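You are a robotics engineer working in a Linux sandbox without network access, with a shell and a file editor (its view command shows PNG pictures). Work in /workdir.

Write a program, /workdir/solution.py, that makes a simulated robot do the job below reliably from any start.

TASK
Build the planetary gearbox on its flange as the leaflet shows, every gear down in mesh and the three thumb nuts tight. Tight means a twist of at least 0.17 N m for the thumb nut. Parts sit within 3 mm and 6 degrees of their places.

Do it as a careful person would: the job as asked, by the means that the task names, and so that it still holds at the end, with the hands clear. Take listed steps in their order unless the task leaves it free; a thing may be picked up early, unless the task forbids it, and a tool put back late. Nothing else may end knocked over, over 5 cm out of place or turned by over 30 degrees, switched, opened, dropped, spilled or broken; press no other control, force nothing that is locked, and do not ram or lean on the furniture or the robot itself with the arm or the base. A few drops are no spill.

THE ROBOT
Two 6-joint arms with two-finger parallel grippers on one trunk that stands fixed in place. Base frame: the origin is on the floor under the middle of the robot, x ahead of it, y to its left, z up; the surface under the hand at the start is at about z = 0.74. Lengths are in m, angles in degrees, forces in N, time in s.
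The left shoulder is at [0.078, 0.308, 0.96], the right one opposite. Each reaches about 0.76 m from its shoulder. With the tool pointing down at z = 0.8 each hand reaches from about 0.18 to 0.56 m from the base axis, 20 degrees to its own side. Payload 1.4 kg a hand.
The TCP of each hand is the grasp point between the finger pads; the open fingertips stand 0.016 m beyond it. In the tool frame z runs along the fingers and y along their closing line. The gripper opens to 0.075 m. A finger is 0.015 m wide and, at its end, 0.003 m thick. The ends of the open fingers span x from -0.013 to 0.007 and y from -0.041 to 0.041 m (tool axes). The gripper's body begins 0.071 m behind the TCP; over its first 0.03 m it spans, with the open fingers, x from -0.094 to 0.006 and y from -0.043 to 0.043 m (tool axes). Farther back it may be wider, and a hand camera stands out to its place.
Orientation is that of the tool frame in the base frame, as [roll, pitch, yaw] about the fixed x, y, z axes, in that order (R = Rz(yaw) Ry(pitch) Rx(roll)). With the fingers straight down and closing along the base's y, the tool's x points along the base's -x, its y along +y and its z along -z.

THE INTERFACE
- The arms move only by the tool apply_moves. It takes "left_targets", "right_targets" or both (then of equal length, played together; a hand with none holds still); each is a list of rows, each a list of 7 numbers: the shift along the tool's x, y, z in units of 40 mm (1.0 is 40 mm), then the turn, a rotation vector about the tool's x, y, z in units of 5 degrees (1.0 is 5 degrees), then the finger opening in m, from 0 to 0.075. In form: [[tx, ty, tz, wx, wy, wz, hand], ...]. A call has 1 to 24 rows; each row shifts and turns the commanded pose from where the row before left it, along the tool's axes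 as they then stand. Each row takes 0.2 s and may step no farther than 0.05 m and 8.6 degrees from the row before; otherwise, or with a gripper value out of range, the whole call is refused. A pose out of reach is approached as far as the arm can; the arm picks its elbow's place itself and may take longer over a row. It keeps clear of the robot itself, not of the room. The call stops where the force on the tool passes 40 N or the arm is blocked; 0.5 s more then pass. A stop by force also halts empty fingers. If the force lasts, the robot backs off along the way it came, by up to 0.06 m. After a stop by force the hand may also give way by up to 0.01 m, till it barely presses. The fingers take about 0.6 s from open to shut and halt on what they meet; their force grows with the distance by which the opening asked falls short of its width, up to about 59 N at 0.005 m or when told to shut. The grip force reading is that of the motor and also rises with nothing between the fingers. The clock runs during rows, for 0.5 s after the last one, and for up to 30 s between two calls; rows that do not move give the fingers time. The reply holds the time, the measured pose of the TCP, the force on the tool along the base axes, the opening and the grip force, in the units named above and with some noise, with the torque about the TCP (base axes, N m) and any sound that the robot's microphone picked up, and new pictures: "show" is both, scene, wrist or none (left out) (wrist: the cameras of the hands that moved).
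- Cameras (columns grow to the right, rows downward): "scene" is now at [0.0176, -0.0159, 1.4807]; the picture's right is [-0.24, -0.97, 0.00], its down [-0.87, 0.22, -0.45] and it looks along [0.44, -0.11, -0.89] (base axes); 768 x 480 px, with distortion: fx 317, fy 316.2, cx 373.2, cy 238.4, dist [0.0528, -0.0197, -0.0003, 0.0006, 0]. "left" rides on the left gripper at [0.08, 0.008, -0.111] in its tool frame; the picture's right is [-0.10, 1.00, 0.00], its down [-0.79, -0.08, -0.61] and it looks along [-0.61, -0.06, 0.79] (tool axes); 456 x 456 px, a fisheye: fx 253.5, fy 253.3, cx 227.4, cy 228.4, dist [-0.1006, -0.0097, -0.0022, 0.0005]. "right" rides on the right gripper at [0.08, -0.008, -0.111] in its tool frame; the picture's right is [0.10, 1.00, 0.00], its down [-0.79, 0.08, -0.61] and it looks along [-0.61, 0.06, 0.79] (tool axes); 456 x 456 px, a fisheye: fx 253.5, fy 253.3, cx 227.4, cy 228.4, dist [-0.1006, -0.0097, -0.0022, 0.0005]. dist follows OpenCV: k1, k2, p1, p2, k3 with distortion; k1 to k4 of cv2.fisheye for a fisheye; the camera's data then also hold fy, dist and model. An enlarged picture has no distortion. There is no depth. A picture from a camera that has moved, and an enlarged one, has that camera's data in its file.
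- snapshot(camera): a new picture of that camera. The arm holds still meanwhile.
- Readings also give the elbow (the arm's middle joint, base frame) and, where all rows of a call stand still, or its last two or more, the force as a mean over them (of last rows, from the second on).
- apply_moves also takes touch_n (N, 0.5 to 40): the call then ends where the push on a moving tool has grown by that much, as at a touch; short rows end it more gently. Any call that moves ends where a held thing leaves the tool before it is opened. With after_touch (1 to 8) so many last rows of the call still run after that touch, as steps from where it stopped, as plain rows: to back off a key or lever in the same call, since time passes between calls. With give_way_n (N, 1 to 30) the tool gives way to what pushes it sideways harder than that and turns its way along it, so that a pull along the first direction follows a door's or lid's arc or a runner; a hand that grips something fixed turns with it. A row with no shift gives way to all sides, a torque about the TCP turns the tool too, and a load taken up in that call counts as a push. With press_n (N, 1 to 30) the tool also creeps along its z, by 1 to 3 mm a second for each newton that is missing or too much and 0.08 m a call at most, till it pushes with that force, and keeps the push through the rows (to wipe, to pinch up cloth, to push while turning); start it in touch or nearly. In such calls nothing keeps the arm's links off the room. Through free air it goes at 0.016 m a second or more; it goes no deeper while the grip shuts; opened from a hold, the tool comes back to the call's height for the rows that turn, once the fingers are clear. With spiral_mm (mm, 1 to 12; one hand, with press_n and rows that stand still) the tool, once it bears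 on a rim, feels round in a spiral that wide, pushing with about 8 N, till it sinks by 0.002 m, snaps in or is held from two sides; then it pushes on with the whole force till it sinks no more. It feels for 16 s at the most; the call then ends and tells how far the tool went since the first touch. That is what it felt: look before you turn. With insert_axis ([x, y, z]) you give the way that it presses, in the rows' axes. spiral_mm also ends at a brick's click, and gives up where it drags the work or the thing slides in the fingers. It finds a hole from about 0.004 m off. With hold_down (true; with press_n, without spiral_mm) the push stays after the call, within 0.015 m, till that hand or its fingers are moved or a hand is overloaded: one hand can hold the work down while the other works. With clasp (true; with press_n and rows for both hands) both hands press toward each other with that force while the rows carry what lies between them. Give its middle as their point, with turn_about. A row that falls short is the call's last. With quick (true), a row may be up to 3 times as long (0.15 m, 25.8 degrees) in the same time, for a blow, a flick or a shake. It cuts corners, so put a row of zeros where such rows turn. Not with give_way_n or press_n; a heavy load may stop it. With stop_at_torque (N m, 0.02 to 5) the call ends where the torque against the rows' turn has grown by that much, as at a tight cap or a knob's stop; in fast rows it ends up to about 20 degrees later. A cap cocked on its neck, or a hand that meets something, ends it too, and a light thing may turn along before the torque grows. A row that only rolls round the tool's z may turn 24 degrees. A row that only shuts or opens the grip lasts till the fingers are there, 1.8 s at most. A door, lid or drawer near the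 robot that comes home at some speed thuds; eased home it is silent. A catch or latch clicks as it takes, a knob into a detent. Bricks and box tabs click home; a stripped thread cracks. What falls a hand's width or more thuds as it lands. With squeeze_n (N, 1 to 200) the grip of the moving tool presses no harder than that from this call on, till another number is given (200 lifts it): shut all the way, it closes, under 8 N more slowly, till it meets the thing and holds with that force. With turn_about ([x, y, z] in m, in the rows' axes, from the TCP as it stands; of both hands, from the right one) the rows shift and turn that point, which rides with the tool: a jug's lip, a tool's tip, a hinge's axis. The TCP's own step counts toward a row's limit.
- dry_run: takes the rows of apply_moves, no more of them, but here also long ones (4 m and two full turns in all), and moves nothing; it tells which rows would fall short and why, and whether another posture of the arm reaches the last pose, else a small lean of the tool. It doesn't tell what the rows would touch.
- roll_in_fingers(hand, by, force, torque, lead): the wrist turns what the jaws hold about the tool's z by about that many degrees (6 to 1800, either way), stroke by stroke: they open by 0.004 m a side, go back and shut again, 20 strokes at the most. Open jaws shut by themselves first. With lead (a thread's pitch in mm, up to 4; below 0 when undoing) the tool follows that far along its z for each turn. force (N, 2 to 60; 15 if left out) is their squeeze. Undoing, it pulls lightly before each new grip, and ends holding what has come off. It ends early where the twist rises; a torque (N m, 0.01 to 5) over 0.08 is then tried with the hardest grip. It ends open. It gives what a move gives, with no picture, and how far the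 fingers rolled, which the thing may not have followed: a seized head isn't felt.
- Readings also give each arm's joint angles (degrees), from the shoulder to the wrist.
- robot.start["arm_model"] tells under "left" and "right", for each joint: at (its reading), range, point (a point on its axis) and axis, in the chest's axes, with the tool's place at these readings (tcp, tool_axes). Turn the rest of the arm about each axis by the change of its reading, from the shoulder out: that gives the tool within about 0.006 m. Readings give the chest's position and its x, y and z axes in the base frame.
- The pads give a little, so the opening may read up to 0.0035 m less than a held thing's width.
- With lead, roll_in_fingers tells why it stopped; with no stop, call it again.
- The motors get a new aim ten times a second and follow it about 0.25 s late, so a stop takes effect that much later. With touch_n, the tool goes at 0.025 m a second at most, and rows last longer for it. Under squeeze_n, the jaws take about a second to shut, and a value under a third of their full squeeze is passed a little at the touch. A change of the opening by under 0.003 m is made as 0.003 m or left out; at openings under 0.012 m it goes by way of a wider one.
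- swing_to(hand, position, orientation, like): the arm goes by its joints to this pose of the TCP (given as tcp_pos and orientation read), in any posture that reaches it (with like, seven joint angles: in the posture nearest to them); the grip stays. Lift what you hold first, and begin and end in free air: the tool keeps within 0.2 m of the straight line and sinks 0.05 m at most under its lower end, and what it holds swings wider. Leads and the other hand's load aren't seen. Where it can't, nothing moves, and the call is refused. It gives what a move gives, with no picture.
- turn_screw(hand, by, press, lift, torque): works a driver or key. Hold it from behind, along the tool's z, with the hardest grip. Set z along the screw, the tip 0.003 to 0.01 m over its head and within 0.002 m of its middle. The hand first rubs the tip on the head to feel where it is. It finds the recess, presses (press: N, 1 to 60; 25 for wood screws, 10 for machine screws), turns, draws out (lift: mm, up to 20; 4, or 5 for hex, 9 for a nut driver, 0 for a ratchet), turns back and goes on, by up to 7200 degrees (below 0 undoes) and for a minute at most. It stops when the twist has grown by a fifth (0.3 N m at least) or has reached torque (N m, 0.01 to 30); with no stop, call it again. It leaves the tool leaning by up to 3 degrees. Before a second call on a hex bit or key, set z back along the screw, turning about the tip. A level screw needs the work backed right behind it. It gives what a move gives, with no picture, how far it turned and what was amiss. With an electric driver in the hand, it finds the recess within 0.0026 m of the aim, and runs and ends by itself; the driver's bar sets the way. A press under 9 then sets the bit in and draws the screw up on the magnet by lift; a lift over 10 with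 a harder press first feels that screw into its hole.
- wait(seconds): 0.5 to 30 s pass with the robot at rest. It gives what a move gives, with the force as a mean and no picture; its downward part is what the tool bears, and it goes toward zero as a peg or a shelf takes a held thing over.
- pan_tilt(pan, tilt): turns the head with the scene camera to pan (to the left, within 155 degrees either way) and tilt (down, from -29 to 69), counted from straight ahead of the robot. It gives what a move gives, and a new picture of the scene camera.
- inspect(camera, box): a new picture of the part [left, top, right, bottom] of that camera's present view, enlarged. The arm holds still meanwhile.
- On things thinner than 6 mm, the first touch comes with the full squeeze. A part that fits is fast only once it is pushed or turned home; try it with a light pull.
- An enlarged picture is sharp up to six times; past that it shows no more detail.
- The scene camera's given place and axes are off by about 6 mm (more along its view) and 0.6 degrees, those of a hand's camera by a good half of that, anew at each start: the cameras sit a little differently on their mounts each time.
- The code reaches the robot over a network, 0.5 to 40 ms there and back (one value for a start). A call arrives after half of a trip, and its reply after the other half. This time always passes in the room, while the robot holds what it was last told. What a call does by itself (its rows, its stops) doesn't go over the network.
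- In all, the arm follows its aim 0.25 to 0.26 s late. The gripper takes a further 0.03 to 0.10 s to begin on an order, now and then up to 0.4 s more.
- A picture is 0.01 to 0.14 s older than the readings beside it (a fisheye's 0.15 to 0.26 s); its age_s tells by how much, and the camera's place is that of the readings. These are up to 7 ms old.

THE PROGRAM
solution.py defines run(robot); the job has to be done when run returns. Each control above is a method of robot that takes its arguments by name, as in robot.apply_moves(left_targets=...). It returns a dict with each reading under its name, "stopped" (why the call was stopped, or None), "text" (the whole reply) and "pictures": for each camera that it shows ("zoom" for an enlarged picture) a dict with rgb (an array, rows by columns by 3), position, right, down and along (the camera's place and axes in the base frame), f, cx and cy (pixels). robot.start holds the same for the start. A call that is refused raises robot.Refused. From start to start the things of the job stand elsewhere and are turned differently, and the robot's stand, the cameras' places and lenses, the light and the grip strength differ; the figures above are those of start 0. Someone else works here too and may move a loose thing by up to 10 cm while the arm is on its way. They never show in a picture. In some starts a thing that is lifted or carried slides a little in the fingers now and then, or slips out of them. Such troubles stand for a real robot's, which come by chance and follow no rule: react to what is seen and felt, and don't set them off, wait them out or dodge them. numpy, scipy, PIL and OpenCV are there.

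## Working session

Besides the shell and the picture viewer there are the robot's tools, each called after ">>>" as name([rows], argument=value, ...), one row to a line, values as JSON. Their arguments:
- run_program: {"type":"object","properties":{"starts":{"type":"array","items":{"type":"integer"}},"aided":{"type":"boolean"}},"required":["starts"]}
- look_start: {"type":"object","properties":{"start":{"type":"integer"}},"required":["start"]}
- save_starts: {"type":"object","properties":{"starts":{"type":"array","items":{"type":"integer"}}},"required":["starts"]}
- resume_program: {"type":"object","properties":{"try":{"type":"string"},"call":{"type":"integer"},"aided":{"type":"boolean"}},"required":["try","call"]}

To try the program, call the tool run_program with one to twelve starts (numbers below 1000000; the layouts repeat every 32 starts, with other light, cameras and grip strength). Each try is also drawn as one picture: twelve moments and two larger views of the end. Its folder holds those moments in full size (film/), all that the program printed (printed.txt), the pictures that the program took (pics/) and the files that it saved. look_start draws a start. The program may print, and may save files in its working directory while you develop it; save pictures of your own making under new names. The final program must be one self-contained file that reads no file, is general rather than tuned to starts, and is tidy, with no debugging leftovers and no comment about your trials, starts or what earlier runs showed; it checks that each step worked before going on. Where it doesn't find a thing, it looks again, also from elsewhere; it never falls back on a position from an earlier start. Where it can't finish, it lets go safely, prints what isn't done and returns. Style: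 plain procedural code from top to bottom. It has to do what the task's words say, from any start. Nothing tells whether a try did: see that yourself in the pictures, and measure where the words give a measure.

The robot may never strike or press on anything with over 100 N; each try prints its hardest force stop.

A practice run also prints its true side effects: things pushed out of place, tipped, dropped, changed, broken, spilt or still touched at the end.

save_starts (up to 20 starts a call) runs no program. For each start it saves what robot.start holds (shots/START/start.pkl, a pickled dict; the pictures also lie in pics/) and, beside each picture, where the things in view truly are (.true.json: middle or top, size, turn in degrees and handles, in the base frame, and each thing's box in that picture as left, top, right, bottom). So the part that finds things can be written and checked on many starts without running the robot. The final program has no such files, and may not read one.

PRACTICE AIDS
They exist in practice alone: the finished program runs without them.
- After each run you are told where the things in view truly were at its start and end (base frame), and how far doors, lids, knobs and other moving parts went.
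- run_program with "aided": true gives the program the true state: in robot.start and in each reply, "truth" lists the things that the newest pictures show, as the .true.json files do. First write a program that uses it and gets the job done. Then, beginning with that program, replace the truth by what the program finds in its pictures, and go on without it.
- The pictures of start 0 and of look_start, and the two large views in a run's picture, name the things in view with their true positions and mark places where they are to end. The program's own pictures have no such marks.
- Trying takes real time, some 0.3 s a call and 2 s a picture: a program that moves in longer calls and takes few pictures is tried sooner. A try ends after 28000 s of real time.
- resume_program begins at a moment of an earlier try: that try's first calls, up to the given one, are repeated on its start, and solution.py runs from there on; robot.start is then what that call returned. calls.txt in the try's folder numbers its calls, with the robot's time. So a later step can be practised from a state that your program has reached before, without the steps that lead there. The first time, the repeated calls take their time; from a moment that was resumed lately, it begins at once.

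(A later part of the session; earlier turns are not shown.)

```bash
cd /workdir && wc -l src/*.py && cat build.sh && cat src/00_head.py src/05_dbg.py src/10_geom.py src/20_arm.py
```

```text
     7 src/00_head.py
    72 src/05_dbg.py
    70 src/10_geom.py
   291 src/20_arm.py
   115 src/30_shapes.py
   167 src/35_parts.py
   203 src/40_fit.py
   114 src/50_look.py
   204 src/55_survey.py
   220 src/60_plan.py
   281 src/70_handle.py
   208 src/80_build.py
    94 src/85_nuts.py
   128 src/90_run.py
  2174 total
#!/bin/bash
# build.sh [extra files]  -> debug build;  build.sh final -> stripped build
cd /workdir
if [ "$1" = final ]; then cat $(grep -L '^#DBGFILE' src/*.py) | grep -v '#DBG' > solution.py
else cat src/*.py "$@" > solution.py; fi
python3 -m py_compile solution.py && wc -l solution.py; date
"""Builds the planetary gearbox of the leaflet on its flange."""
import functools

import cv2
import numpy as np
from scipy.spatial import ConvexHull
from scipy.spatial.transform import Rotation
#DBGFILE
import pickle, time, traceback
LOG = []
TXT = []
CUR = {"tag": "", "pic": 0, "truth": None}


def trace(*a):
    t = max([x.get("t", 0) for x in arms.values()] + [0])
    TXT.append("%6.1f p%-3d " % (t, CUR["pic"]) + " ".join(
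        np.array2string(x, precision=2, suppress_small=True, max_line_width=300) if isinstance(x, np.ndarray)
        else "%.2f" % x if isinstance(x, float) else str(x) for x in a))


def trace_move(arm, piece, reply):
    LOG.append(dict(kind="move", tag=CUR["tag"], hand=arm["hand"], t=reply["t"], path=np.array(piece), q=arm["q"].copy(), width=arm["width"], grip=arm["grip"],
                    force=arm["force"], moment=arm["moment"], stopped=reply["stopped"]))
    extra = [k for k in reply if "sound" in k or "heard" in k]
    if reply["stopped"] or extra:
        trace("STOP/SOUND", arm["hand"], reply["stopped"], [(k, reply[k]) for k in extra])


def trace_picture(camera, reply, **more):
    CUR["pic"] += 1
    CUR["truth"] = reply.get("truth")
    LOG.append(dict(kind="pic", tag=CUR["tag"], camera=camera, n=CUR["pic"], truth=reply.get("truth"),
                    q={h: a["q"].copy() for h, a in arms.items()}, aim={h: a["aim"].copy() for h, a in arms.items()}, errors={h: a["errors"].copy() for h, a in arms.items()}, mount={h: a["mount"] for h, a in arms.items()}, tool={h: tool_now(a) for h, a in arms.items()}, width={h: a["width"] for h, a in arms.items()}, **more))


def trace_end(robot):
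    pickle.dump(dict(log=LOG, start={k: v for k, v in robot.start.items()}), open("log.pkl", "wb"))
    open("log.txt", "w").write("\n".join(TXT) + "\n")


SC = np.array([1, 1, 1, np.pi / 180, np.pi / 180, np.pi / 180])


def trace_fit(view, group, T, others, support, note=""):
    P, D = visible_edges(view, group, T, others)
    kinds = lambda items: [s.get("kind") for s, *_ in items]
    LOG.append(dict(kind="fit", tag=CUR["tag"], n=view.get("number"), pixels=project(view, apply(T, P)).astype(np.float32), support=support, note=note, T=T, pose=view["pose"],
                    group=list(zip(kinds(group), [p for _, p in group])), others=list(zip(kinds(others), [p for _, p in others])),
                    blockers=list(zip(kinds(view["blockers"]), [b[1] for b in view["blockers"]]))))


class Counting:
    def __init__(self, robot):
        self.robot, self.calls, self.start, self.Refused = robot, 0, robot.start, robot.Refused

    def __getattr__(self, name):
        def call(**options):
            self.calls += 1
            return getattr(self.robot, name)(**options)
        return call


def checkpoint(robot):
    state = dict(arms={h: {k: v for k, v in a.items() if k != "robot"} for h, a in arms.items()}, things=things, scene=scene, work=work)
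    for a in state["arms"].values():
        a["lens"] = dict(a["lens"], image=np.zeros((456, 456, 0)))
    pickle.dump(state, open("state_%04d.pkl" % robot.calls, "wb"))
    trace("CHECKPOINT", robot.calls, "built", len(stack()))
    trace_end(robot)


def restore(robot, blob):
    import base64, zlib
    state = pickle.loads(zlib.decompress(base64.b64decode(blob)))
    arms.update({h: dict(a, robot=robot) for h, a in state["arms"].items()})
    things[:] = state["things"]
    scene.update(state["scene"])
    work.update(state["work"])


# ---------------------------------------------------------------- geometry (mm and radians)

DEG = np.pi / 180
UP = np.array([0.0, 0.0, 1.0])


def turn(vector):
    return cv2.Rodrigues(np.asarray(vector, float))[0]


def turn_vector(R):
    return Rotation.from_matrix(R).as_rotvec()


def frame(p=(0, 0, 0), R=np.eye(3)):
    T = np.eye(4)
    T[:3, :3], T[:3, 3] = R, p
    return T


def upright(x=0.0, y=0.0, z=0.0, yaw=0.0):
    return frame((x, y, z), turn((0, 0, yaw)))


def inverse(T):
    return frame(-T[:3, :3].T @ T[:3, 3], T[:3, :3].T)


def apply(T, P):
    return np.asarray(P, float) @ T[:3, :3].T + T[:3, 3]


def shifted(T, d):
    return frame(T[:3, 3] + d, T[:3, :3])


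def nudged(T, d):
    """T shifted by d[:3] and turned about its own origin by d[3:], both in the outer frame's axes."""
    return frame(T[:3, 3] + d[:3], turn(d[3:]) @ T[:3, :3])


def difference(A, B):
    """The nudge that takes B to A."""
    return np.r_[A[:3, 3] - B[:3, 3], turn_vector(A[:3, :3] @ B[:3, :3].T)]


def yaw_of(T):
    return np.arctan2(T[1, 0] - T[0, 1], T[0, 0] + T[1, 1])


def tilt_of(T):
    return np.arccos(np.clip(T[2, 2], -1, 1))


def wrap(angle, period=2 * np.pi):
    return (angle + period / 2) % period - period / 2


def polar(radius, angle, z=0.0):
    return np.array([radius * np.cos(angle), radius * np.sin(angle), z])


def norm(v):
    return np.linalg.norm(v, axis=-1)


def unit(v):
    return v / np.maximum(norm(v), 1e-12)[..., None]


# ---------------------------------------------------------------- the arms: where they are

HANDS = ("left", "right")
JOINTS = [0, 1, 3, 4, 5, 6]
POINTING_DOWN = np.diag([-1.0, 1.0, -1.0])
OPEN = 75.0
TABLE = 740.0
# The share of a motor's lag behind its aim by which the link in turn lags behind the motor's reading.
GIVE = np.array([0.3, 0.05, 0.04, 0.09, 0.14, 0.12])
# How far an aim must lead each joint to overcome its friction, upward and downward.
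PLAY = np.array([[0.45, 1.2, 0.85, 0.85, 0.72, 0.8], [-0.45, -1.45, -1.2, -0.72, -0.72, -0.8]]) * DEG
STIFFNESS = np.array([80, 80, 80, 8, 8, 8]) * 1000.0  # N mm per radian
# What each arm learns from its pictures: six joint offsets, five sags, a shift of its foot, and a landmark's x, y, yaw.
USUAL_ERRORS = np.r_[np.zeros(6), np.array([0.2, 0.9, 0.2, 1.4, 1.2]) * DEG, np.zeros(6)]
ERROR_SPREAD = np.r_[np.array([1.2, 1.5, 1.5, 2, 2, 2, 0.4, 0.5, 0.5, 0.7, 0.7]) * DEG, 8, 8, 1.5, 3, 3, 5 * DEG]
arms = {}


def set_up_arm(robot, hand):
    start = robot.start
    model = start["arm_model"][hand]
    chest = np.array(start["chest position"]) * 1000
    tool = frame(np.array(model["tcp"]) * 1000 + chest, Rotation.from_matrix(np.array(model["tool_axes"]).T).as_matrix())
    arm = {"hand": hand, "side": 1 if hand == "left" else -1, "robot": robot, "tool": tool, "sent": tool,
           "at": np.array(model["at"])[JOINTS] * DEG, "limits": np.array(model["range"])[JOINTS] * DEG,
           "points": np.array(model["point"])[JOINTS] * 1000 + chest, "axes": unit(np.array(model["axis"])[JOINTS]),
           "grip": OPEN, "lens": make_view(start["pictures"][hand]), "play": PLAY.copy(), "held": None, "parked": False, "calibrated": False,
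           "errors": USUAL_ERRORS.copy(), "doubt": np.diag(ERROR_SPREAD ** 2), "landmark": None}
    arm["aim"] = arm["at"].copy()
    arm["mount"] = arm["given mount"] = inverse(tool) @ arm["lens"]["given"]
    arms[hand] = arm
    take_readings(arm, start)


def chain(arm, q):
    """The tool's pose at the joint angles q, with each joint's point and axis."""
    R, p, points, axes = np.eye(3), np.zeros(3), [], []
    for point, axis, angle in zip(arm["points"], arm["axes"], q - arm["at"]):
        points.append(R @ point + p)
        axes.append(R @ axis)
        R = R @ turn(axis * angle)
        p = points[-1] - R @ point
    return frame(p, R) @ arm["tool"], np.array(points), np.array(axes)


def read_pose(arm, q):
    return chain(arm, q)[0]


def jacobian(arm, q, p=None):
    """How a frame at p (the TCP if left out) that rides with the tool moves with each joint."""
    T, points, axes = chain(arm, q)
    return np.vstack([np.cross(axes, (T[:3, 3] if p is None else p) - points).T, axes.T])


def error_terms(arm, q):
    """How each offset and each sag bends the joints at q."""
    T, points, axes = chain(arm, q)
    hand, loaded = apply(T, [-30, 0, -110]), [1, 1, 2, 3, 4]
    terms = np.eye(6, 11)
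    terms[loaded, range(6, 11)] = np.cross(np.array([hand, points[2], hand, hand, hand]) - points[loaded], axes[loaded])[:, 2] / 300
    return terms


def true_pose(arm, q):
    return shifted(read_pose(arm, q + error_terms(arm, q) @ arm["errors"][:11]), arm["errors"][11:14])


def tool_now(arm):
    return true_pose(arm, arm["now"])


def joints_for(arm, T, q):
    """Joint readings near q at which the tool truly is at T, or None where it can't get there with room to spare."""
    scale = np.array([1, 1, 1, 200, 200, 200.0])
    for _ in range(25):
        miss = difference(T, true_pose(arm, q)) * scale
        if norm(miss) < 0.03:
            return q if within_limits(arm, q) else None
        J = jacobian(arm, q) * scale[:, None]
        step = np.linalg.solve(J.T @ J + 20 * np.eye(6), J.T @ miss)
        q = q + step * min(1, 0.5 / np.abs(step).max())
    return None


def clear_of_trunk(T):
    wrist, camera = apply(T, [(-44, 0, -132), (80, 0, -111)])
    return (wrist[0] > 246 or abs(wrist[1]) > 300) and (camera[0] > 195 or abs(camera[1]) > 400 or camera[2] > 1000)


def reachable(arm, T):
    """As joints_for, from the posture that the arm usually has there."""
    if not clear_of_trunk(T):
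        return None
    way, side = bearing(arm, T[:3, 3]), arm["side"]
    return joints_for(arm, T, np.array([-side * way, 45 * DEG, 75 * DEG, 50 * DEG, 90 * DEG, side * wrap(heading_of(T) - way)]))


def within_limits(arm, q, spare=2.5 * DEG):
    return bool((q > arm["limits"][:, 0] + spare).all() and (q < arm["limits"][:, 1] - spare).all() and q[2] > 26 * DEG)


def take_readings(arm, reply):
    """The joint readings are rounded coarsely, so they are sharpened with the reading of the tool's pose."""
    hand = arm["hand"]
    q = np.array(reply[hand + "_joint angles"])[JOINTS] * DEG
    T = frame(np.array(reply[hand + "_tcp_pos"]) * 1000, Rotation.from_euler("xyz", reply[hand + "_orientation"], degrees=True).as_matrix())
    weight = np.array([10, 10, 10, 2000, 2000, 2000])
    J = np.vstack([jacobian(arm, q) * weight[:, None], 2000 * np.eye(6)])
    arm["q"] = q + np.linalg.lstsq(J, np.r_[difference(T, read_pose(arm, q)) * weight, np.zeros(6)], rcond=None)[0]
    arm["now"] = arm["q"] - GIVE * (arm["aim"] - arm["q"]).clip(-6 * DEG, 6 * DEG)
    LOG.append(dict(kind="read", hand=hand, q=q, T=T))  #DBG
    arm["width"] = reply[hand + "_width"] * 1000
    arm["squeeze"] = reply[hand + "_finger_force"]
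    arm["force"] = np.array(reply.get(hand + "_mean force", reply[hand + "_wrist_force"]))  #DBG
    arm["moment"] = np.array(reply[hand + "_moment"])
    arm["t"] = reply["t"]  #DBG


def tool_pose(p, yaw, lean=0.0):
    """The tool pointing down at p, its camera looking toward yaw, its tips swung forward by lean."""
    return frame(p, turn((0, 0, yaw)) @ turn((0, -lean, 0)) @ POINTING_DOWN)


def heading_of(T):
    return np.arctan2(-T[0, 1], T[1, 1])


def bearing(arm, p):
    return np.arctan2(p[1] - arm["points"][0][1], p[0] - arm["points"][0][0])


def distance_from(arm, p):
    return norm(p[..., :2] - arm["points"][0][:2])


def out_from(arm, radius, angle, z):
    return arm["points"][0] * [1, 1, 0] + polar(radius, angle, z)


# ---------------------------------------------------------------- the arms: moving them against their friction

def send(arm, aims, grip=None, **options):
    """Plays joint aims as rows. Returns why the robot stopped, or None."""
    arm["grip"] = arm["grip"] if grip is None else float(np.clip(grip, 0, OPEN))
    path = [arm["aim"]]
    for q in aims:
        d, last = difference(read_pose(arm, q), read_pose(arm, path[-1])), path[-1]
        count = int(max(norm(d[:3]) / 45, norm(d[3:]) / (8 * DEG))) + 1
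        path += [last + (q - last) * k / count for k in range(1, count + 1)]
    for first in range(1, len(path), 24):
        rows, piece = [], path[first:first + 24]
        for q in piece:
            T = read_pose(arm, q)
            step = inverse(arm["sent"]) @ T
            rows.append([*map(float, step[:3, 3] / 40), *map(float, turn_vector(step[:3, :3]) / (5 * DEG)), arm["grip"] / 1000])
            arm["sent"] = T
        reply = arm["robot"].apply_moves(**{arm["hand"] + "_targets": rows}, **options)
        arm["aim"] = piece[-1].copy()
        take_readings(arm, reply)
        trace_move(arm, piece, reply)  #DBG
        if reply["stopped"]:
            regain_aim(arm)
            return reply["stopped"]
    return None


def regain_aim(arm):
    """After a call that moved the aim by itself, sets it to where the arm stands."""
    arm["aim"] = arm["q"].copy()
    arm["sent"] = read_pose(arm, arm["aim"])
    angles = Rotation.from_matrix(arm["sent"][:3, :3]).as_euler("xyz", degrees=True)
    try:
        reply = arm["robot"].swing_to(hand=arm["hand"], position=(arm["sent"][:3, 3] / 1000).tolist(), orientation=angles.tolist(),
                                      like=np.insert(arm["aim"] / DEG, 2, 0).tolist())
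    except arm["robot"].Refused:
        trace("STOP swing refused")  #DBG
        reply = arm["robot"].wait(seconds=0.5)
    take_readings(arm, reply)


def resting_aim(arm, q):
    return q + arm["play"].mean(0)


def leading_aim(arm, q, way):
    return q + np.where(way > 0, arm["play"][0], np.where(way < 0, arm["play"][1], arm["play"].mean(0)))


def relax(arm, rows=2, grip=None):
    """Sets the aim to the middle of each joint's play, where the joints neither creep nor push."""
    return send(arm, [resting_aim(arm, arm["now"])] * rows, grip)


def drive(arm, path, grip=None, hold=2, free=True, press=0.0):
    """Follows a path of joint angles, with the aim leading each joint by its play. In free air it learns that play.

    With press it also bears down with so many newtons."""
    marks, way, ways = arm["now"].copy(), np.zeros(6), []
    for q in path:
        moved = np.where(way * (q - marks) > 0, way, np.sign(q - marks) * (np.abs(q - marks) > 0.15 * DEG))
        marks, way = np.where(moved != 0, q, marks), np.where(moved != 0, moved, way)
        ways.append(way)
    begin = arm["now"]
    loaded = lambda q: q - press * jacobian(arm, q)[2] / STIFFNESS
    aims = [leading_aim(arm, loaded(q), w) for q, w in zip(path, ways[1:] + ways[-1:])]
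    stopped = send(arm, [resting_aim(arm, loaded(begin)) / 2 + leading_aim(arm, loaded(begin), ways[0]) / 2] + aims + aims[-1:] * hold, grip)
    if free and hold and not stopped:
        if (np.abs(arm["aim"] - arm["q"]) > 2.2 * np.abs(PLAY).max(0) + 0.7 * DEG).any():
            trace("STOP fell short", (arm["aim"] - arm["q"]) / DEG)  #DBG
            regain_aim(arm)
            return "the arm fell short"
        recent = (path[-1] - ([begin] + path)[-min(4, len(path) + 1)]) * way > 0.5 * DEG
        for joint in np.flatnonzero(recent):
            side = int(way[joint] < 0)
            lag = np.clip(arm["aim"][joint] - arm["now"][joint], *np.sort(PLAY[side, joint] * np.array([-0.2, 2.0])))
            arm["play"][side, joint] += 0.3 * (lag - arm["play"][side, joint])
    return stopped


def eased(count):
    """Shares of a way that begins and ends gently, for about so many full steps."""
    speeds = np.minimum(np.minimum(np.arange(1, count + 3), np.arange(count + 2, 0, -1)), 3.0)
    return np.cumsum(speeds) / speeds.sum()


def straight_path(arm, A, B, q, step=12.0):
    """Joint angles that take the tool straight from A to B, or None."""
    d, path = difference(B, A), []
    for share in eased(int(max(norm(d[:3]) / step, norm(d[3:]) / (5 * DEG)))):
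        q = joints_for(arm, nudged(A, d * share), q)
        if q is None:
            return None
        path.append(q)
    return path


def joint_path(arm, a, b):
    d = difference(read_pose(arm, b), read_pose(arm, a))
    count = max(norm(d[:3]) / 35, norm(d[3:]) / (6.5 * DEG), np.abs(b - a).max() / (8 * DEG))
    return [a + (b - a) * share for share in eased(int(count))]


def go_straight(arm, T, step=12.0, grip=None, hold=2, free=True):
    """Returns whether the tool could go the whole way."""
    path = straight_path(arm, tool_now(arm), T, arm["now"], step)
    return path is not None and not drive(arm, path, grip, hold, free)


SMALL_STEP_NOISE = np.array([0.1, 0.28, 0.28, 0.1, 0.06, 0.06]) * DEG
CHOICES = [np.array([k >> j & 1 for j in range(6)], bool) for k in range(64)]


def trim_joints(arm, change):
    """Small changes are made by a short kick of the aim, larger ones by a step."""
    kick = (np.abs(change) < 0.45 * DEG) & (SMALL_STEP_NOISE < 0.2 * DEG)
    rest = resting_aim(arm, arm["now"] + change)
    step = leading_aim(arm, arm["now"] + change, change)
    kicked = rest + np.sign(change) * np.array([0.8, 0, 0, 1.1, 0.95, 1.05]) * DEG + change * [1.1, 0, 0, 1.6, 1.8, 1.7]
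    steps = [np.where(kick, rest, step)] * (0 if (kick | (change == 0)).all() else 3)
    send(arm, steps + [np.where(kick, kicked, step), rest, rest])


def settle(arm, T, point, allowed, last_joint=None):
    """Trims the joints till a point of the tool is where T puts it, within the allowed shifts and turns.

    What last_joint would have to do for that is left for later. Returns how many trims it took."""
    for trims in range(8):
        here, there = tool_now(arm) @ frame(point), T @ frame(point)
        miss = difference(there, here) / allowed
        J = jacobian(arm, arm["now"], here[:3, 3]) / allowed[:, None]
        if last_joint is not None:
            across = np.eye(6) - np.outer(unit(J[:, last_joint]), unit(J[:, last_joint]))
            miss, J = across @ miss, across @ J
        options = []
        for chosen in CHOICES:
            if last_joint is None or not chosen[last_joint]:
                change = np.zeros(6)
                change[chosen] = np.linalg.lstsq(J[:, chosen], miss, rcond=None)[0]
                noise = (SMALL_STEP_NOISE + 0.12 * np.abs(change).clip(0, DEG)) * chosen * norm(J.T)
                options.append((norm(miss - J @ change) ** 2 + 0.7 * norm(noise) ** 2, change))
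        cost, change = min(options, key=lambda option: option[0])
        if norm(miss) < 1 or cost > norm(miss) ** 2 - 0.35:
            break
        before = arm["now"]  #DBG
        trim_joints(arm, change)
        LOG.append(dict(kind="trim", want=change, got=arm["now"] - before, hand=arm["hand"], tag=CUR["tag"]))  #DBG
    trace("   settled", trims, miss * allowed / SC)  #DBG
    return trims
```

```bash
cd /workdir && cat src/30_shapes.py src/35_parts.py src/40_fit.py
```

```text
# ---------------------------------------------------------------- shapes: edges to look for, and solids that hide them

def shape():
    return {"points": [], "tangents": [], "walls": [], "tubes": [], "hulls": [], "bulk": []}


def add_circle(s, radius, z, at=(0, 0), span=(0, 2 * np.pi)):
    count = int(np.clip(radius * 7, 24, 150) * (span[1] - span[0]) / (2 * np.pi)) + 1
    a = span[0] + (np.arange(count) + 0.5) / count * (span[1] - span[0])
    s["points"].append(np.c_[at[0] + radius * np.cos(a), at[1] + radius * np.sin(a), np.full(count, z)])
    s["tangents"].append(np.c_[-np.sin(a), np.cos(a), np.zeros(count)])


def add_line(s, corners, pitch=1.2):
    corners = np.array(corners, float)
    for a, b in zip(corners, corners[1:]):
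        count = max(1, int(norm(b - a) / pitch))
        s["points"].append(a + np.outer((np.arange(count) + 0.5) / count, b - a))
        s["tangents"].append(np.tile(unit(b - a), (count, 1)))


def add_tube(s, radius, low, high, at=(0, 0), bore=0.0, wall=True):
    s["tubes"].append((at[0], at[1], bore, radius, low, high))
    if wall:
        s["walls"].append((at[0], at[1], radius, low, high))
        s["bulk"].append((at[0], at[1], radius, low, high))


def add_hull(s, corners):
    planes = np.unique(np.round(ConvexHull(corners).equations, 4), axis=0)
    middle = np.mean(corners, axis=0)
    s["hulls"].append((planes, middle, norm(np.array(corners) - middle).max()))


def finished(s):
    """Joins the edges up, and spreads points over the bulk's walls for keeping clear of it."""
    skin = [[x, y, 0] + polar(radius, a, z) for x, y, radius, low, high in s["bulk"]
            for a in np.linspace(0, 2 * np.pi, max(6, int(radius * 1.5)) if radius else 1, endpoint=False)
            for z in np.linspace(low, high, int(np.ceil((high - low) / 6)) + 1)]
    return dict(s, points=np.vstack(s["points"]), tangents=np.vstack(s["tangents"]), skin=np.array(skin))


def outline(s, eye):
    """Points and tangents of a shape's edges, with the outlines of its round walls as seen from eye."""
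    points, tangents = [s["points"]], [s["tangents"]]
    for x, y, radius, low, high in s["walls"]:
        away = np.hypot(eye[0] - x, eye[1] - y)
        if away > radius * 1.05:
            z = np.arange(low + 0.6, high - 0.4, 1.0 if high - low < 35 else 2.0)
            for side in (-1, 1):
                a = np.arctan2(eye[1] - y, eye[0] - x) + side * np.arccos(radius / away)
                points.append(np.outer(z, UP) + [x, y, 0] + polar(radius, a))
                tangents.append(np.tile(UP, (len(z), 1)))
    return np.vstack(points), np.vstack(tangents)


def within_radius(P, D, x, y, radius):
    """Where the rays P + t D enter and leave an upright cylinder."""
    ox, oy = P[:, 0] - x, P[:, 1] - y
    a = D[:, 0] ** 2 + D[:, 1] ** 2 + 1e-12
    b = ox * D[:, 0] + oy * D[:, 1]
    square = b * b - a * (ox * ox + oy * oy - radius * radius)
    root = np.sqrt(np.maximum(square, 0))
    return (-b - root) / a, (-b + root) / a


def hidden_by(s, P, eye, grow=-0.12):
    """Which of the points P the shape, grown by so much, hides from eye (all in the shape's frame)."""
    D = eye - P
    rise = np.where(np.abs(D[:, 2]) < 1e-9, 1e-9, D[:, 2])
    hidden = np.zeros(len(P), bool)
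    for x, y, bore, radius, low, high in s["tubes"]:
        t0, t1 = (low - grow - P[:, 2]) / rise, (high + grow - P[:, 2]) / rise
        enter, leave = within_radius(P, D, x, y, radius + grow)
        enter = np.maximum(np.maximum(enter, np.minimum(t0, t1)), 0)
        leave = np.minimum(np.minimum(leave, np.maximum(t0, t1)), 1)
        hit = leave > enter
        if bore > 0:
            first, last = within_radius(P, D, x, y, bore - grow)
            hit &= (enter < first) | (leave > last)
        hidden |= hit
    ray = unit(D)
    for planes, middle, size in s["hulls"]:
        to = middle - P
        near = np.flatnonzero(~hidden & ((to * to).sum(1) - (to * ray).sum(1) ** 2 < (size + max(grow, 0)) ** 2))
        if len(near):
            depth = P[near] @ planes[:, :3].T + planes[:, 3] - grow
            rate = D[near] @ planes[:, :3].T
            t = -depth / np.where(np.abs(rate) < 1e-9, 1e-9, rate)
            enter = np.where(rate < 0, t, 0).max(1).clip(0)
            hidden[near] = np.where(rate >= 0, t, 1).min(1).clip(None, 1) > enter
    return hidden


FINGER = np.array([  # height along the tool, back edge, front edge, inner face, outer face
    [16, -2.2, 6.5, 0, 2.4], [11, -8.1, 6.55, 0, 3.56], [6, -12.6, 6.6, 0, 4.37], [0, -17.9, 6.65, 0.07, 5.42],
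    [-8, -25.1, 6.7, 0.57, 6.73], [-14, -30.4, 6.75, 0.92, 8.06], [-24, -39.3, 6.85, 1.5, 12.25],
    [-36, -50, 6.95, 2.17, 17.13], [-52, -72, 7, 3, 24], [-64, -94, 7, 3, 25]])


@functools.lru_cache(maxsize=None)
def gripper_shape(width):
    s = shape()
    for side in (1, -1):
        corners = np.array([[(x, side * (width / 2 + y), z) for x in (back, front) for y in (inner, outer)]
                            for z, back, front, inner, outer in FINGER])
        for k in (0, 2, 3):
            add_line(s, corners[:8, k], 0.8)
        add_line(s, [(5.8, side * (width / 2 + y), 16) for y in (0.5, 2.0)], 0.25)
        for first, last in ((0, 3), (3, 5), (5, 7), (7, 9)):
            add_hull(s, corners[first:last + 1].reshape(-1, 3))
    add_hull(s, [(x, y, z) for x in (-94, 8) for y in (-48, 48) for z in (-62, -100)])
    return finished(s)


# ---------------------------------------------------------------- the parts, each in a frame at the middle of its underside

THIRDS = np.array([0, 120, 240]) * DEG
STUD_RADIUS, STUD_TOP, PIN_RADIUS, STAGE_HEIGHT = 49.0, 103.0, 24.0, 26.0


def add_disc(s, radius, low, high, bore=0.0):
    add_tube(s, radius, low, high, bore=bore)
    add_circle(s, radius, low)
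    add_circle(s, radius, high)


def add_pin(s, radius, low, high, chamfer, at=(0, 0)):
    add_tube(s, radius, low, high - 1.3 * chamfer, at)
    add_tube(s, radius - chamfer, high - 1.3 * chamfer, high, at, wall=False)
    add_circle(s, radius - chamfer, high, at)
    add_circle(s, radius, low, at)
    s["bulk"].append((at[0], at[1], radius - chamfer, high - 1, high))


def add_gear(s, high, bore=0.0):
    """Twelve teeth with pointed ends."""
    add_tube(s, 9.7, 0, high, bore=bore, wall=False)
    s["bulk"].append((0, 0, 13.5, 0, high))
    flank = [(9.2, -1.65), (11, -1.65), (13.5, -0.4), (13.5, 0.4), (11, 1.65), (9.2, 1.65)]
    end = [(9.2, -0.8), (12.8, 0), (9.2, 0.8)]
    for a in np.arange(12) * 30 * DEG:
        T = upright(yaw=a)
        add_hull(s, apply(T, [(x, y, z) for x, y in flank for z in (2, high - 2)] + [(x, y, z) for x, y in end for z in (0, high)]))
        add_line(s, apply(T, [(9.9, -0.95, high), (13.25, 0, high), (9.9, 0.95, high)]))
        add_line(s, apply(T, [(13.5, 0, 3), (13.5, 0, high - 3)]), 4.0)
        add_circle(s, 9.75, high, span=(a + 7 * DEG, a + 23 * DEG))


def add_lugged_wall(s, high, solid):
    s["walls"].append((0, 0, 44, 0, high))
    s["bulk"].append((0, 0, 44, 0, high))
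    for a in THIRDS:
        at, T = polar(STUD_RADIUS, a), upright(yaw=a)
        for z in (0, high):
            add_circle(s, 8, z, at, (a - 80 * DEG, a + 80 * DEG))
            add_circle(s, 44, z, span=(a + 11.8 * DEG, a + 108.2 * DEG))
            for side in (1, -1):
                add_line(s, apply(T, [(50.4, side * 7.88, z), (43.1, side * 9, z)]))
        add_circle(s, 2.82, high, at)
        s["bulk"].append((at[0], at[1], 8.5, 0, high))
        if solid:
            add_tube(s, 8, 0, high, at, bore=2.8)
            add_hull(s, apply(T, [(x, side * y, z) for x, y in ((43.1, 9), (46.2, 8)) for side in (1, -1) for z in (0, high)]))


def part_shape(kind):
    s = dict(shape(), kind=kind)
    if kind == "flange":
        add_disc(s, 60, 0, 20, bore=14.9)
        add_tube(s, 15, 0, 9.8, bore=10, wall=False)
        for radius, z in ((15.2, 20), (10.05, 9.8)):
            add_circle(s, radius, z)
        for a in THIRDS:
            add_pin(s, 2.5, 20, STUD_TOP, 1.0, polar(STUD_RADIUS, a))
    if kind == "bush":
        add_disc(s, 18.9, 9.6, 17.6, bore=8.3)
        add_tube(s, 14.6, 0, 9.6, bore=8.3)
        add_circle(s, 9.55, 17.6)
        add_circle(s, 14.6, 0.8)
    if kind in ("blue", "orange"):
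        low = 22 if kind == "blue" else 16
        add_disc(s, 28.87, low, low + 8)
        for a in THIRDS:
            add_pin(s, 4, low + 8, low + 24, 1.45, polar(PIN_RADIUS, a))
        add_tube(s, 7.9, 0, low) if kind == "blue" else add_gear(s, low)
    if kind == "ring":
        add_lugged_wall(s, 26, True)
        add_tube(s, 44, 0, 26, bore=38.4, wall=False)
        add_tube(s, 43, 14, 24, bore=35.5, wall=False)
        s["bulk"].append((0, 0, 34.5, 14, 26))
        for a in np.arange(5, 360, 10) * DEG:
            add_line(s, apply(upright(yaw=a), [(38.2, -0.8, 26), (34.8, 0, 26), (38.2, 0.8, 26)]), 1.4)
            add_circle(s, 38.35, 26, span=(a + 2.5 * DEG, a + 7.5 * DEG))
    if kind == "cover":
        add_lugged_wall(s, 15, False)
        add_disc(s, 13, 15, 27, bore=5.4)
        add_circle(s, 5.44, 27)
    if kind in ("planet", "planet's hub"):
        add_circle(s, 5.08, 18)
        add_circle(s, 4.1, 17.05)
    if kind == "planet":
        add_gear(s, 18, 4.1)
    if kind == "planet's hub":
        add_tube(s, 9.7, 0, 18, bore=4.1, wall=False)
        add_circle(s, 9.75, 18)
        s["bulk"].append((0, 0, 13.5, 0, 18))
    if kind == "red":
        add_gear(s, 18)
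        add_pin(s, 4.9, 18, 48, 1.6)
    if kind == "nut":
        add_disc(s, 11.8, 3.8, 12.8, bore=2.8)
        add_tube(s, 7.45, 0, 3.8)
        add_circle(s, 2.8, 12.8)
        add_circle(s, 7.45, 0)
    if kind == "stud's tip":
        add_pin(s, 2.5, -5, 0, 1.0)
    if kind == "holder":
        corners = np.array([polar(20 * 2 ** 0.5, a * DEG) for a in range(45, 406, 90)])
        for scale, z in ((1, 0), (1, 27), (0.4, 27)):
            add_line(s, corners * scale + z * UP)
        for corner in corners[:4]:
            add_line(s, [corner, corner + 27 * UP])
            s["bulk"].append((corner[0] * 0.7, corner[1] * 0.7, 8, 0, 27))
        add_hull(s, np.vstack([corners, corners + 27 * UP]))
        s["bulk"].append((0, 0, 20, 0, 27))
    if kind == "leaflet":
        add_line(s, [(0, 210, 1), (0, -210, 1), (148.5, -210, 257), (148.5, 210, 257), (0, 210, 1)], 5.0)
        s["bulk"] += [(148.5 * (1 + side * share), y, 0, 257 * (1 - share), 257 * (1 - share))
                      for y in np.linspace(-210, 210, 36) for share in np.linspace(0, 1, 25) for side in (-1, 1) if side < 0 or abs(y) > 200]
    return finished(s)


COUNT = {"flange": 1, "bush": 1, "blue": 1, "orange": 1, "ring": 2, "planet": 6, "red": 1, "cover": 1, "nut": 3, "holder": 1, "leaflet": 1}
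# The turn after which a part looks the same again; round ones have none.
PERIOD = {"flange": 120, "blue": 120, "orange": 120, "ring": 120, "cover": 120, "planet": 30, "red": 30, "holder": 90}
SHAPES = {kind: part_shape(kind) for kind in COUNT}
HUB, TIP = part_shape("planet's hub"), part_shape("stud's tip")
SIZE = {kind: norm(s["skin"][:, :2]).max() for kind, s in SHAPES.items()}
HEIGHT = {kind: s["skin"][:, 2].max() for kind, s in SHAPES.items()}
things = []


def add_thing(kind, T):
    things.append({"kind": kind, "T": T, "where": "table"})
    return things[-1]


def the(kind, where=None):
    return [thing for thing in things if thing["kind"] == kind and where in (None, thing["where"])]


def stack():
    return [thing for thing in things if thing["where"] == "stack"]


def middle_of(thing):
    return apply(thing["T"], UP * HEIGHT[thing["kind"]] / 2)


def fixed_on(thing):
    return [member for member in stack() if thing["kind"] == "flange" and member["kind"] in ("bush", "ring", "cover")]


def group_of(thing):
    """A thing's shape, for the flange also those of what is fixed on it, each with its place in the thing's frame."""
    return [(SHAPES[member["kind"]], inverse(thing["T"]) @ member["T"]) for member in [thing] + fixed_on(thing)]


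def move_thing(thing, T):
    for member in stack() if thing["kind"] == "flange" else []:
        member["T"] = T @ inverse(thing["T"]) @ member["T"]
    thing["T"] = T


def neighbours(thing):
    """The shapes and poses of what may hide a thing."""
    return [(SHAPES[other["kind"]], other["T"]) for other in things
            if other["where"] != "hand" and norm(other["T"][:2, 3] - thing["T"][:2, 3]) < 130
            and not any(other is own for own in [thing] + fixed_on(thing))]


# ---------------------------------------------------------------- fitting shapes to the edges in pictures

def project(view, P):
    """Pixels of points given in the frame in which view["pose"] is the camera's pose."""
    C = (P - view["pose"][:3, 3]) @ view["pose"][:3, :3]
    depth = np.maximum(C[..., 2], 1e-6)
    x, y = C[..., 0] / depth, C[..., 1] / depth
    d = view["dist"]
    if view["model"] == "fisheye":
        r = np.hypot(C[..., 0], C[..., 1]) + 1e-9
        a = np.arctan2(r, C[..., 2])
        scale = a * (1 + d[0] * a ** 2 + d[1] * a ** 4 + d[2] * a ** 6 + d[3] * a ** 8) / r
        scale = np.where(a < 1.3, scale, 1e3)
        x, y = C[..., 0] * scale, C[..., 1] * scale
    elif view["model"] == "radial":
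        r2 = np.minimum(x * x + y * y, 2.5)
        k = 1 + d[0] * r2 + d[1] * r2 ** 2 + d[4] * r2 ** 3
        x, y = x * k + 2 * d[2] * x * y + d[3] * (r2 + 2 * x * x), y * k + d[2] * (r2 + 2 * y * y) + 2 * d[3] * x * y
    return np.stack([view["f"] * x + view["cx"], view["fy"] * y + view["cy"]], -1)


def make_view(picture, pose=None):
    axes = Rotation.from_matrix(np.array([picture["right"], picture["down"], picture["along"]]).T).as_matrix()
    given = frame(np.array(picture["position"]) * 1000, axes)
    image = np.asarray(picture["rgb"], np.float32)
    fine = np.abs(cv2.Sobel(cv2.GaussianBlur(image, (0, 0), 0.9), cv2.CV_32F, 1, 0, ksize=1)) / 2
    return {"given": given, "pose": given if pose is None else pose, "image": image, "f": picture["f"],
            "fy": picture.get("fy", picture["f"]), "cx": picture["cx"], "cy": picture["cy"],
            "model": picture.get("model"), "dist": picture.get("dist"), "blockers": [],
            "noise": max(0.35, float(np.percentile(norm(fine), 35)))}


def in_picture(view, pixels, margin=3):
    rows, columns = view["image"].shape[:2]
    return ((pixels[..., 0] > margin) & (pixels[..., 0] < columns - 1 - margin)
            & (pixels[..., 1] > margin) & (pixels[..., 1] < rows - 1 - margin))


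def sample(image, pixels):
    grid = np.ascontiguousarray(pixels.reshape(-1, pixels.shape[-2], 2), np.float32)
    values = cv2.remap(image, grid, None, cv2.INTER_LINEAR, borderMode=cv2.BORDER_REPLICATE)
    return values.reshape(pixels.shape[:-1] + image.shape[2:])


def seen(view, P, bodies):
    """Which points are in the picture and hidden neither by the bodies nor by the view's own blockers."""
    eye = view["pose"][:3, 3]
    free = in_picture(view, project(view, P))
    for s, T, grow in [(s, T, -0.12) for s, T in bodies] + view["blockers"]:
        back = inverse(T)
        free[free] = ~hidden_by(s, apply(back, P[free]), apply(back, eye), grow)
    return free


def visible_edges(view, group, T, others=()):
    """The edges that a view shows of a rigid group of (shape, place in T), in the frame of T."""
    points, tangents = [], []
    for s, place in group:
        P, D = outline(s, apply(inverse(T @ place), view["pose"][:3, 3]))
        points.append(apply(place, P))
        tangents.append(D @ place[:3, :3].T)
    P, D = np.vstack(points), np.vstack(tangents)
    free = seen(view, apply(T, P), [(s, T @ place) for s, place in group] + list(others))
    return P[free], D[free]


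def pixels_and_normals(view, T, P, D):
    pixels = project(view, apply(T, P))
    along = unit(project(view, apply(T, P + 0.05 * D)) - pixels)
    return pixels, along[:, ::-1] * [1, -1]


def scale_at(view, p):
    """Pixels per mm."""
    return view["f"] / norm(p - view["pose"][:3, 3])


def find_edges(view, pixels, normals, reach):
    """For each model point, the offset along its normal of the likeliest edge, and that edge's strength (0 to 1)."""
    half = int(np.ceil(reach)) + 3
    steps = np.arange(-half, half + 1.0)
    line = pixels[:, None] + steps[:, None] * normals[:, None]
    sideways = (normals[:, ::-1] * [1, -1])[:, None]
    profile = sum(sample(view["image"], line + k * sideways) for k in (-2, -1, 0, 1, 2)) / 5
    slope = norm((profile[:, 3:-1] - profile[:, 1:-3]) * 0.3 + (profile[:, 4:] - profile[:, :-4]) * 0.1)
    before, here, after = slope[:, :-2], slope[:, 1:-1], slope[:, 2:]
    offset = steps[3:-3] + 0.5 * (before - after) / np.minimum(before - 2 * here + after, -1e-6)
    excess = np.maximum(here - 1.2 * view["noise"], 0)
    strength = excess / (excess + 2.0 + view["noise"]) * ((here >= before) & (here > after))
    best = (strength * np.exp(-0.5 * (offset / (0.7 * reach)) ** 2)).argmax(1)
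    rows = np.arange(len(pixels))
    return offset[rows, best].clip(-half, half), strength[rows, best]


def covariance(spread):
    return spread if np.ndim(spread) == 2 else np.diag(np.square(spread, dtype=float))


def refine(views, group, T, prior, spread, others=(), reach=1.5, slack=1e-5):
    """Pulls the pose T of a group onto the edges in the views, held by a prior pose with the given spread.

    Its size may be off by the share slack. Returns the pose, the share of its edges that are confirmed, and the pose's covariance."""
    stiffness = np.diag(np.r_[np.zeros(6), slack ** -2])
    stiffness[:6, :6] = np.linalg.inv(covariance(spread))
    support = 0.0
    for stage, fraction in enumerate((1, 1, 0.7, 0.5, 0.35, 0.25, 0.15, 0.1, 0.1)):
        if stage % 4 == 0:
            edges = [visible_edges(view, group, T, others) for view in views]
        rows, misses, strengths, widths = [], [], [], []
        for view, (P, D) in zip(views, edges):
            if len(P) == 0:
                continue
            pixels, normals = pixels_and_normals(view, T, P, D)
            width = max(2.0, reach * fraction * scale_at(view, T[:3, 3]))
            miss, strength = find_edges(view, pixels, normals, width)
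            rows.append(np.stack([((project(view, apply(nudged(T, d[:6]), P * (1 + d[6]))) - pixels) * normals).sum(1) / d.sum()
                                  for d in np.diag([0.01] * 3 + [1e-4] * 4)], 1))
            misses.append(miss)
            strengths.append(strength)
            widths.append(np.full(len(P), width))
        if sum(map(len, misses)) < 12:
            return T, 0.0, covariance(spread)
        J, miss, strength, width = map(np.concatenate, (rows, misses, strengths, widths))
        step = np.zeros(7)
        for _ in range(4):
            weight = strength / (1 + ((miss - J @ step) / (0.3 * width)) ** 2) ** 2 / (0.9 * width) ** 2
            H = J.T @ (J * weight[:, None]) + stiffness
            step = np.linalg.solve(H, J.T @ (weight * miss) + stiffness[:, :6] @ difference(prior, T))
        T = nudged(T, step[:6])
        support = np.mean(np.minimum(2 * strength, 1) * np.exp(-0.5 * ((miss - J @ step) / 0.9) ** 2))
    return T, float(support), np.linalg.inv(H)[:6, :6]


def edge_maps(view, blur):
    """For eight directions, how much each pixel looks like an edge across that direction, widened by blur pixels."""
    key = ("maps", round(blur))
    if key not in view:
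        smooth = cv2.GaussianBlur(view["image"], (0, 0), 1.0)
        gx, gy = (cv2.Sobel(smooth, cv2.CV_32F, dx, 1 - dx) / 8 for dx in (1, 0))
        xx, xy, yy = (cv2.GaussianBlur((a * b).sum(2), (0, 0), 0.8) for a, b in ((gx, gx), (gx, gy), (gy, gy)))
        maps = []
        for a in np.arange(8) * np.pi / 8:
            across = (xx + yy + np.cos(2 * a) * (xx - yy)) / 2 + np.sin(2 * a) * xy
            edge = np.sqrt(across.clip(0)) - 1.6 * np.sqrt((xx + yy - across).clip(0)) - 0.5 * view["noise"]
            edge = (edge.clip(0) / (edge.clip(0) + 1.5 + view["noise"])).astype(np.float32)
            if key[1] >= 1:
                edge = cv2.dilate(edge, cv2.getStructuringElement(cv2.MORPH_ELLIPSE, (2 * (key[1] // 2) + 1,) * 2))
                edge = cv2.GaussianBlur(edge, (0, 0), 0.5 * key[1])
            maps.append(edge)
        view[key] = np.array(maps)
    return view[key]


def sweep(views, group, poses, shifts, step, others=()):
    """Scores of the group at each of the poses, moved by each of the shifts."""
    scores = np.zeros((len(poses), len(shifts)))
    for i, U in enumerate(poses):
        count = 0
        for view in views:
            P, D = visible_edges(view, group, U, others)
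            if len(P) == 0:
                continue
            pick = np.linspace(0, len(P) - 1, min(len(P), 260)).astype(int)
            normals = pixels_and_normals(view, U, P[pick], D[pick])[1]
            way = np.round(np.arctan2(normals[:, 1], normals[:, 0]) / (np.pi / 8)).astype(int) % 8
            maps = edge_maps(view, 0.6 * step * scale_at(view, U[:3, 3]))
            for first in range(0, len(shifts), 200):
                pixels = project(view, apply(U, P[pick]) + shifts[first:first + 200, None])
                inside = in_picture(view, pixels, 0)
                pixels = (pixels * inside[..., None] + 0.5).astype(int)
                scores[i, first:first + 200] += (maps[way, pixels[..., 1], pixels[..., 0]] * inside).mean(1) * len(P)
            count += len(P)
        scores[i] /= max(count, 30)
    return scores


def disc_of_shifts(radius, step, heights=(0,)):
    line = np.arange(-np.ceil(radius / step), np.ceil(radius / step) + 1) * step
    grid = np.stack(np.meshgrid(line, line, np.array(heights, float)), -1).reshape(-1, 3)
    return grid[norm(grid[:, :2]) <= radius + 0.01]


def spun(T, reach, step):
    """T turned about its own axis, up to reach either way."""
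    count = int(reach / step + 0.5)
    return [T @ upright(yaw=k * reach / max(count, 1)) for k in range(-count, count + 1)]


def search(views, group, poses, shifts, step, spread, others=(), tries=3):
    """Sweeps round the poses, refines the best few distinct candidates and returns the best fit."""
    scores = sweep(views, group, poses, shifts, step, others)
    fits = []
    for _ in range(tries):
        i, j = np.unravel_index(scores.argmax(), scores.shape)
        if scores[i, j] <= 0:
            break
        start = shifted(poses[i], shifts[j])
        prior = shifted(start, [0, 0, -shifts[j][2]])
        fits.append(refine(views, group, start, prior, spread, others, reach=max(1.0, 1.2 * step)))
        scores[max(0, i - 1):i + 2, norm(shifts - shifts[j]) < 2.3 * step] = 0
    return max(fits, key=lambda fit: fit[1]) if fits else (poses[0], 0.0, covariance(spread))
```

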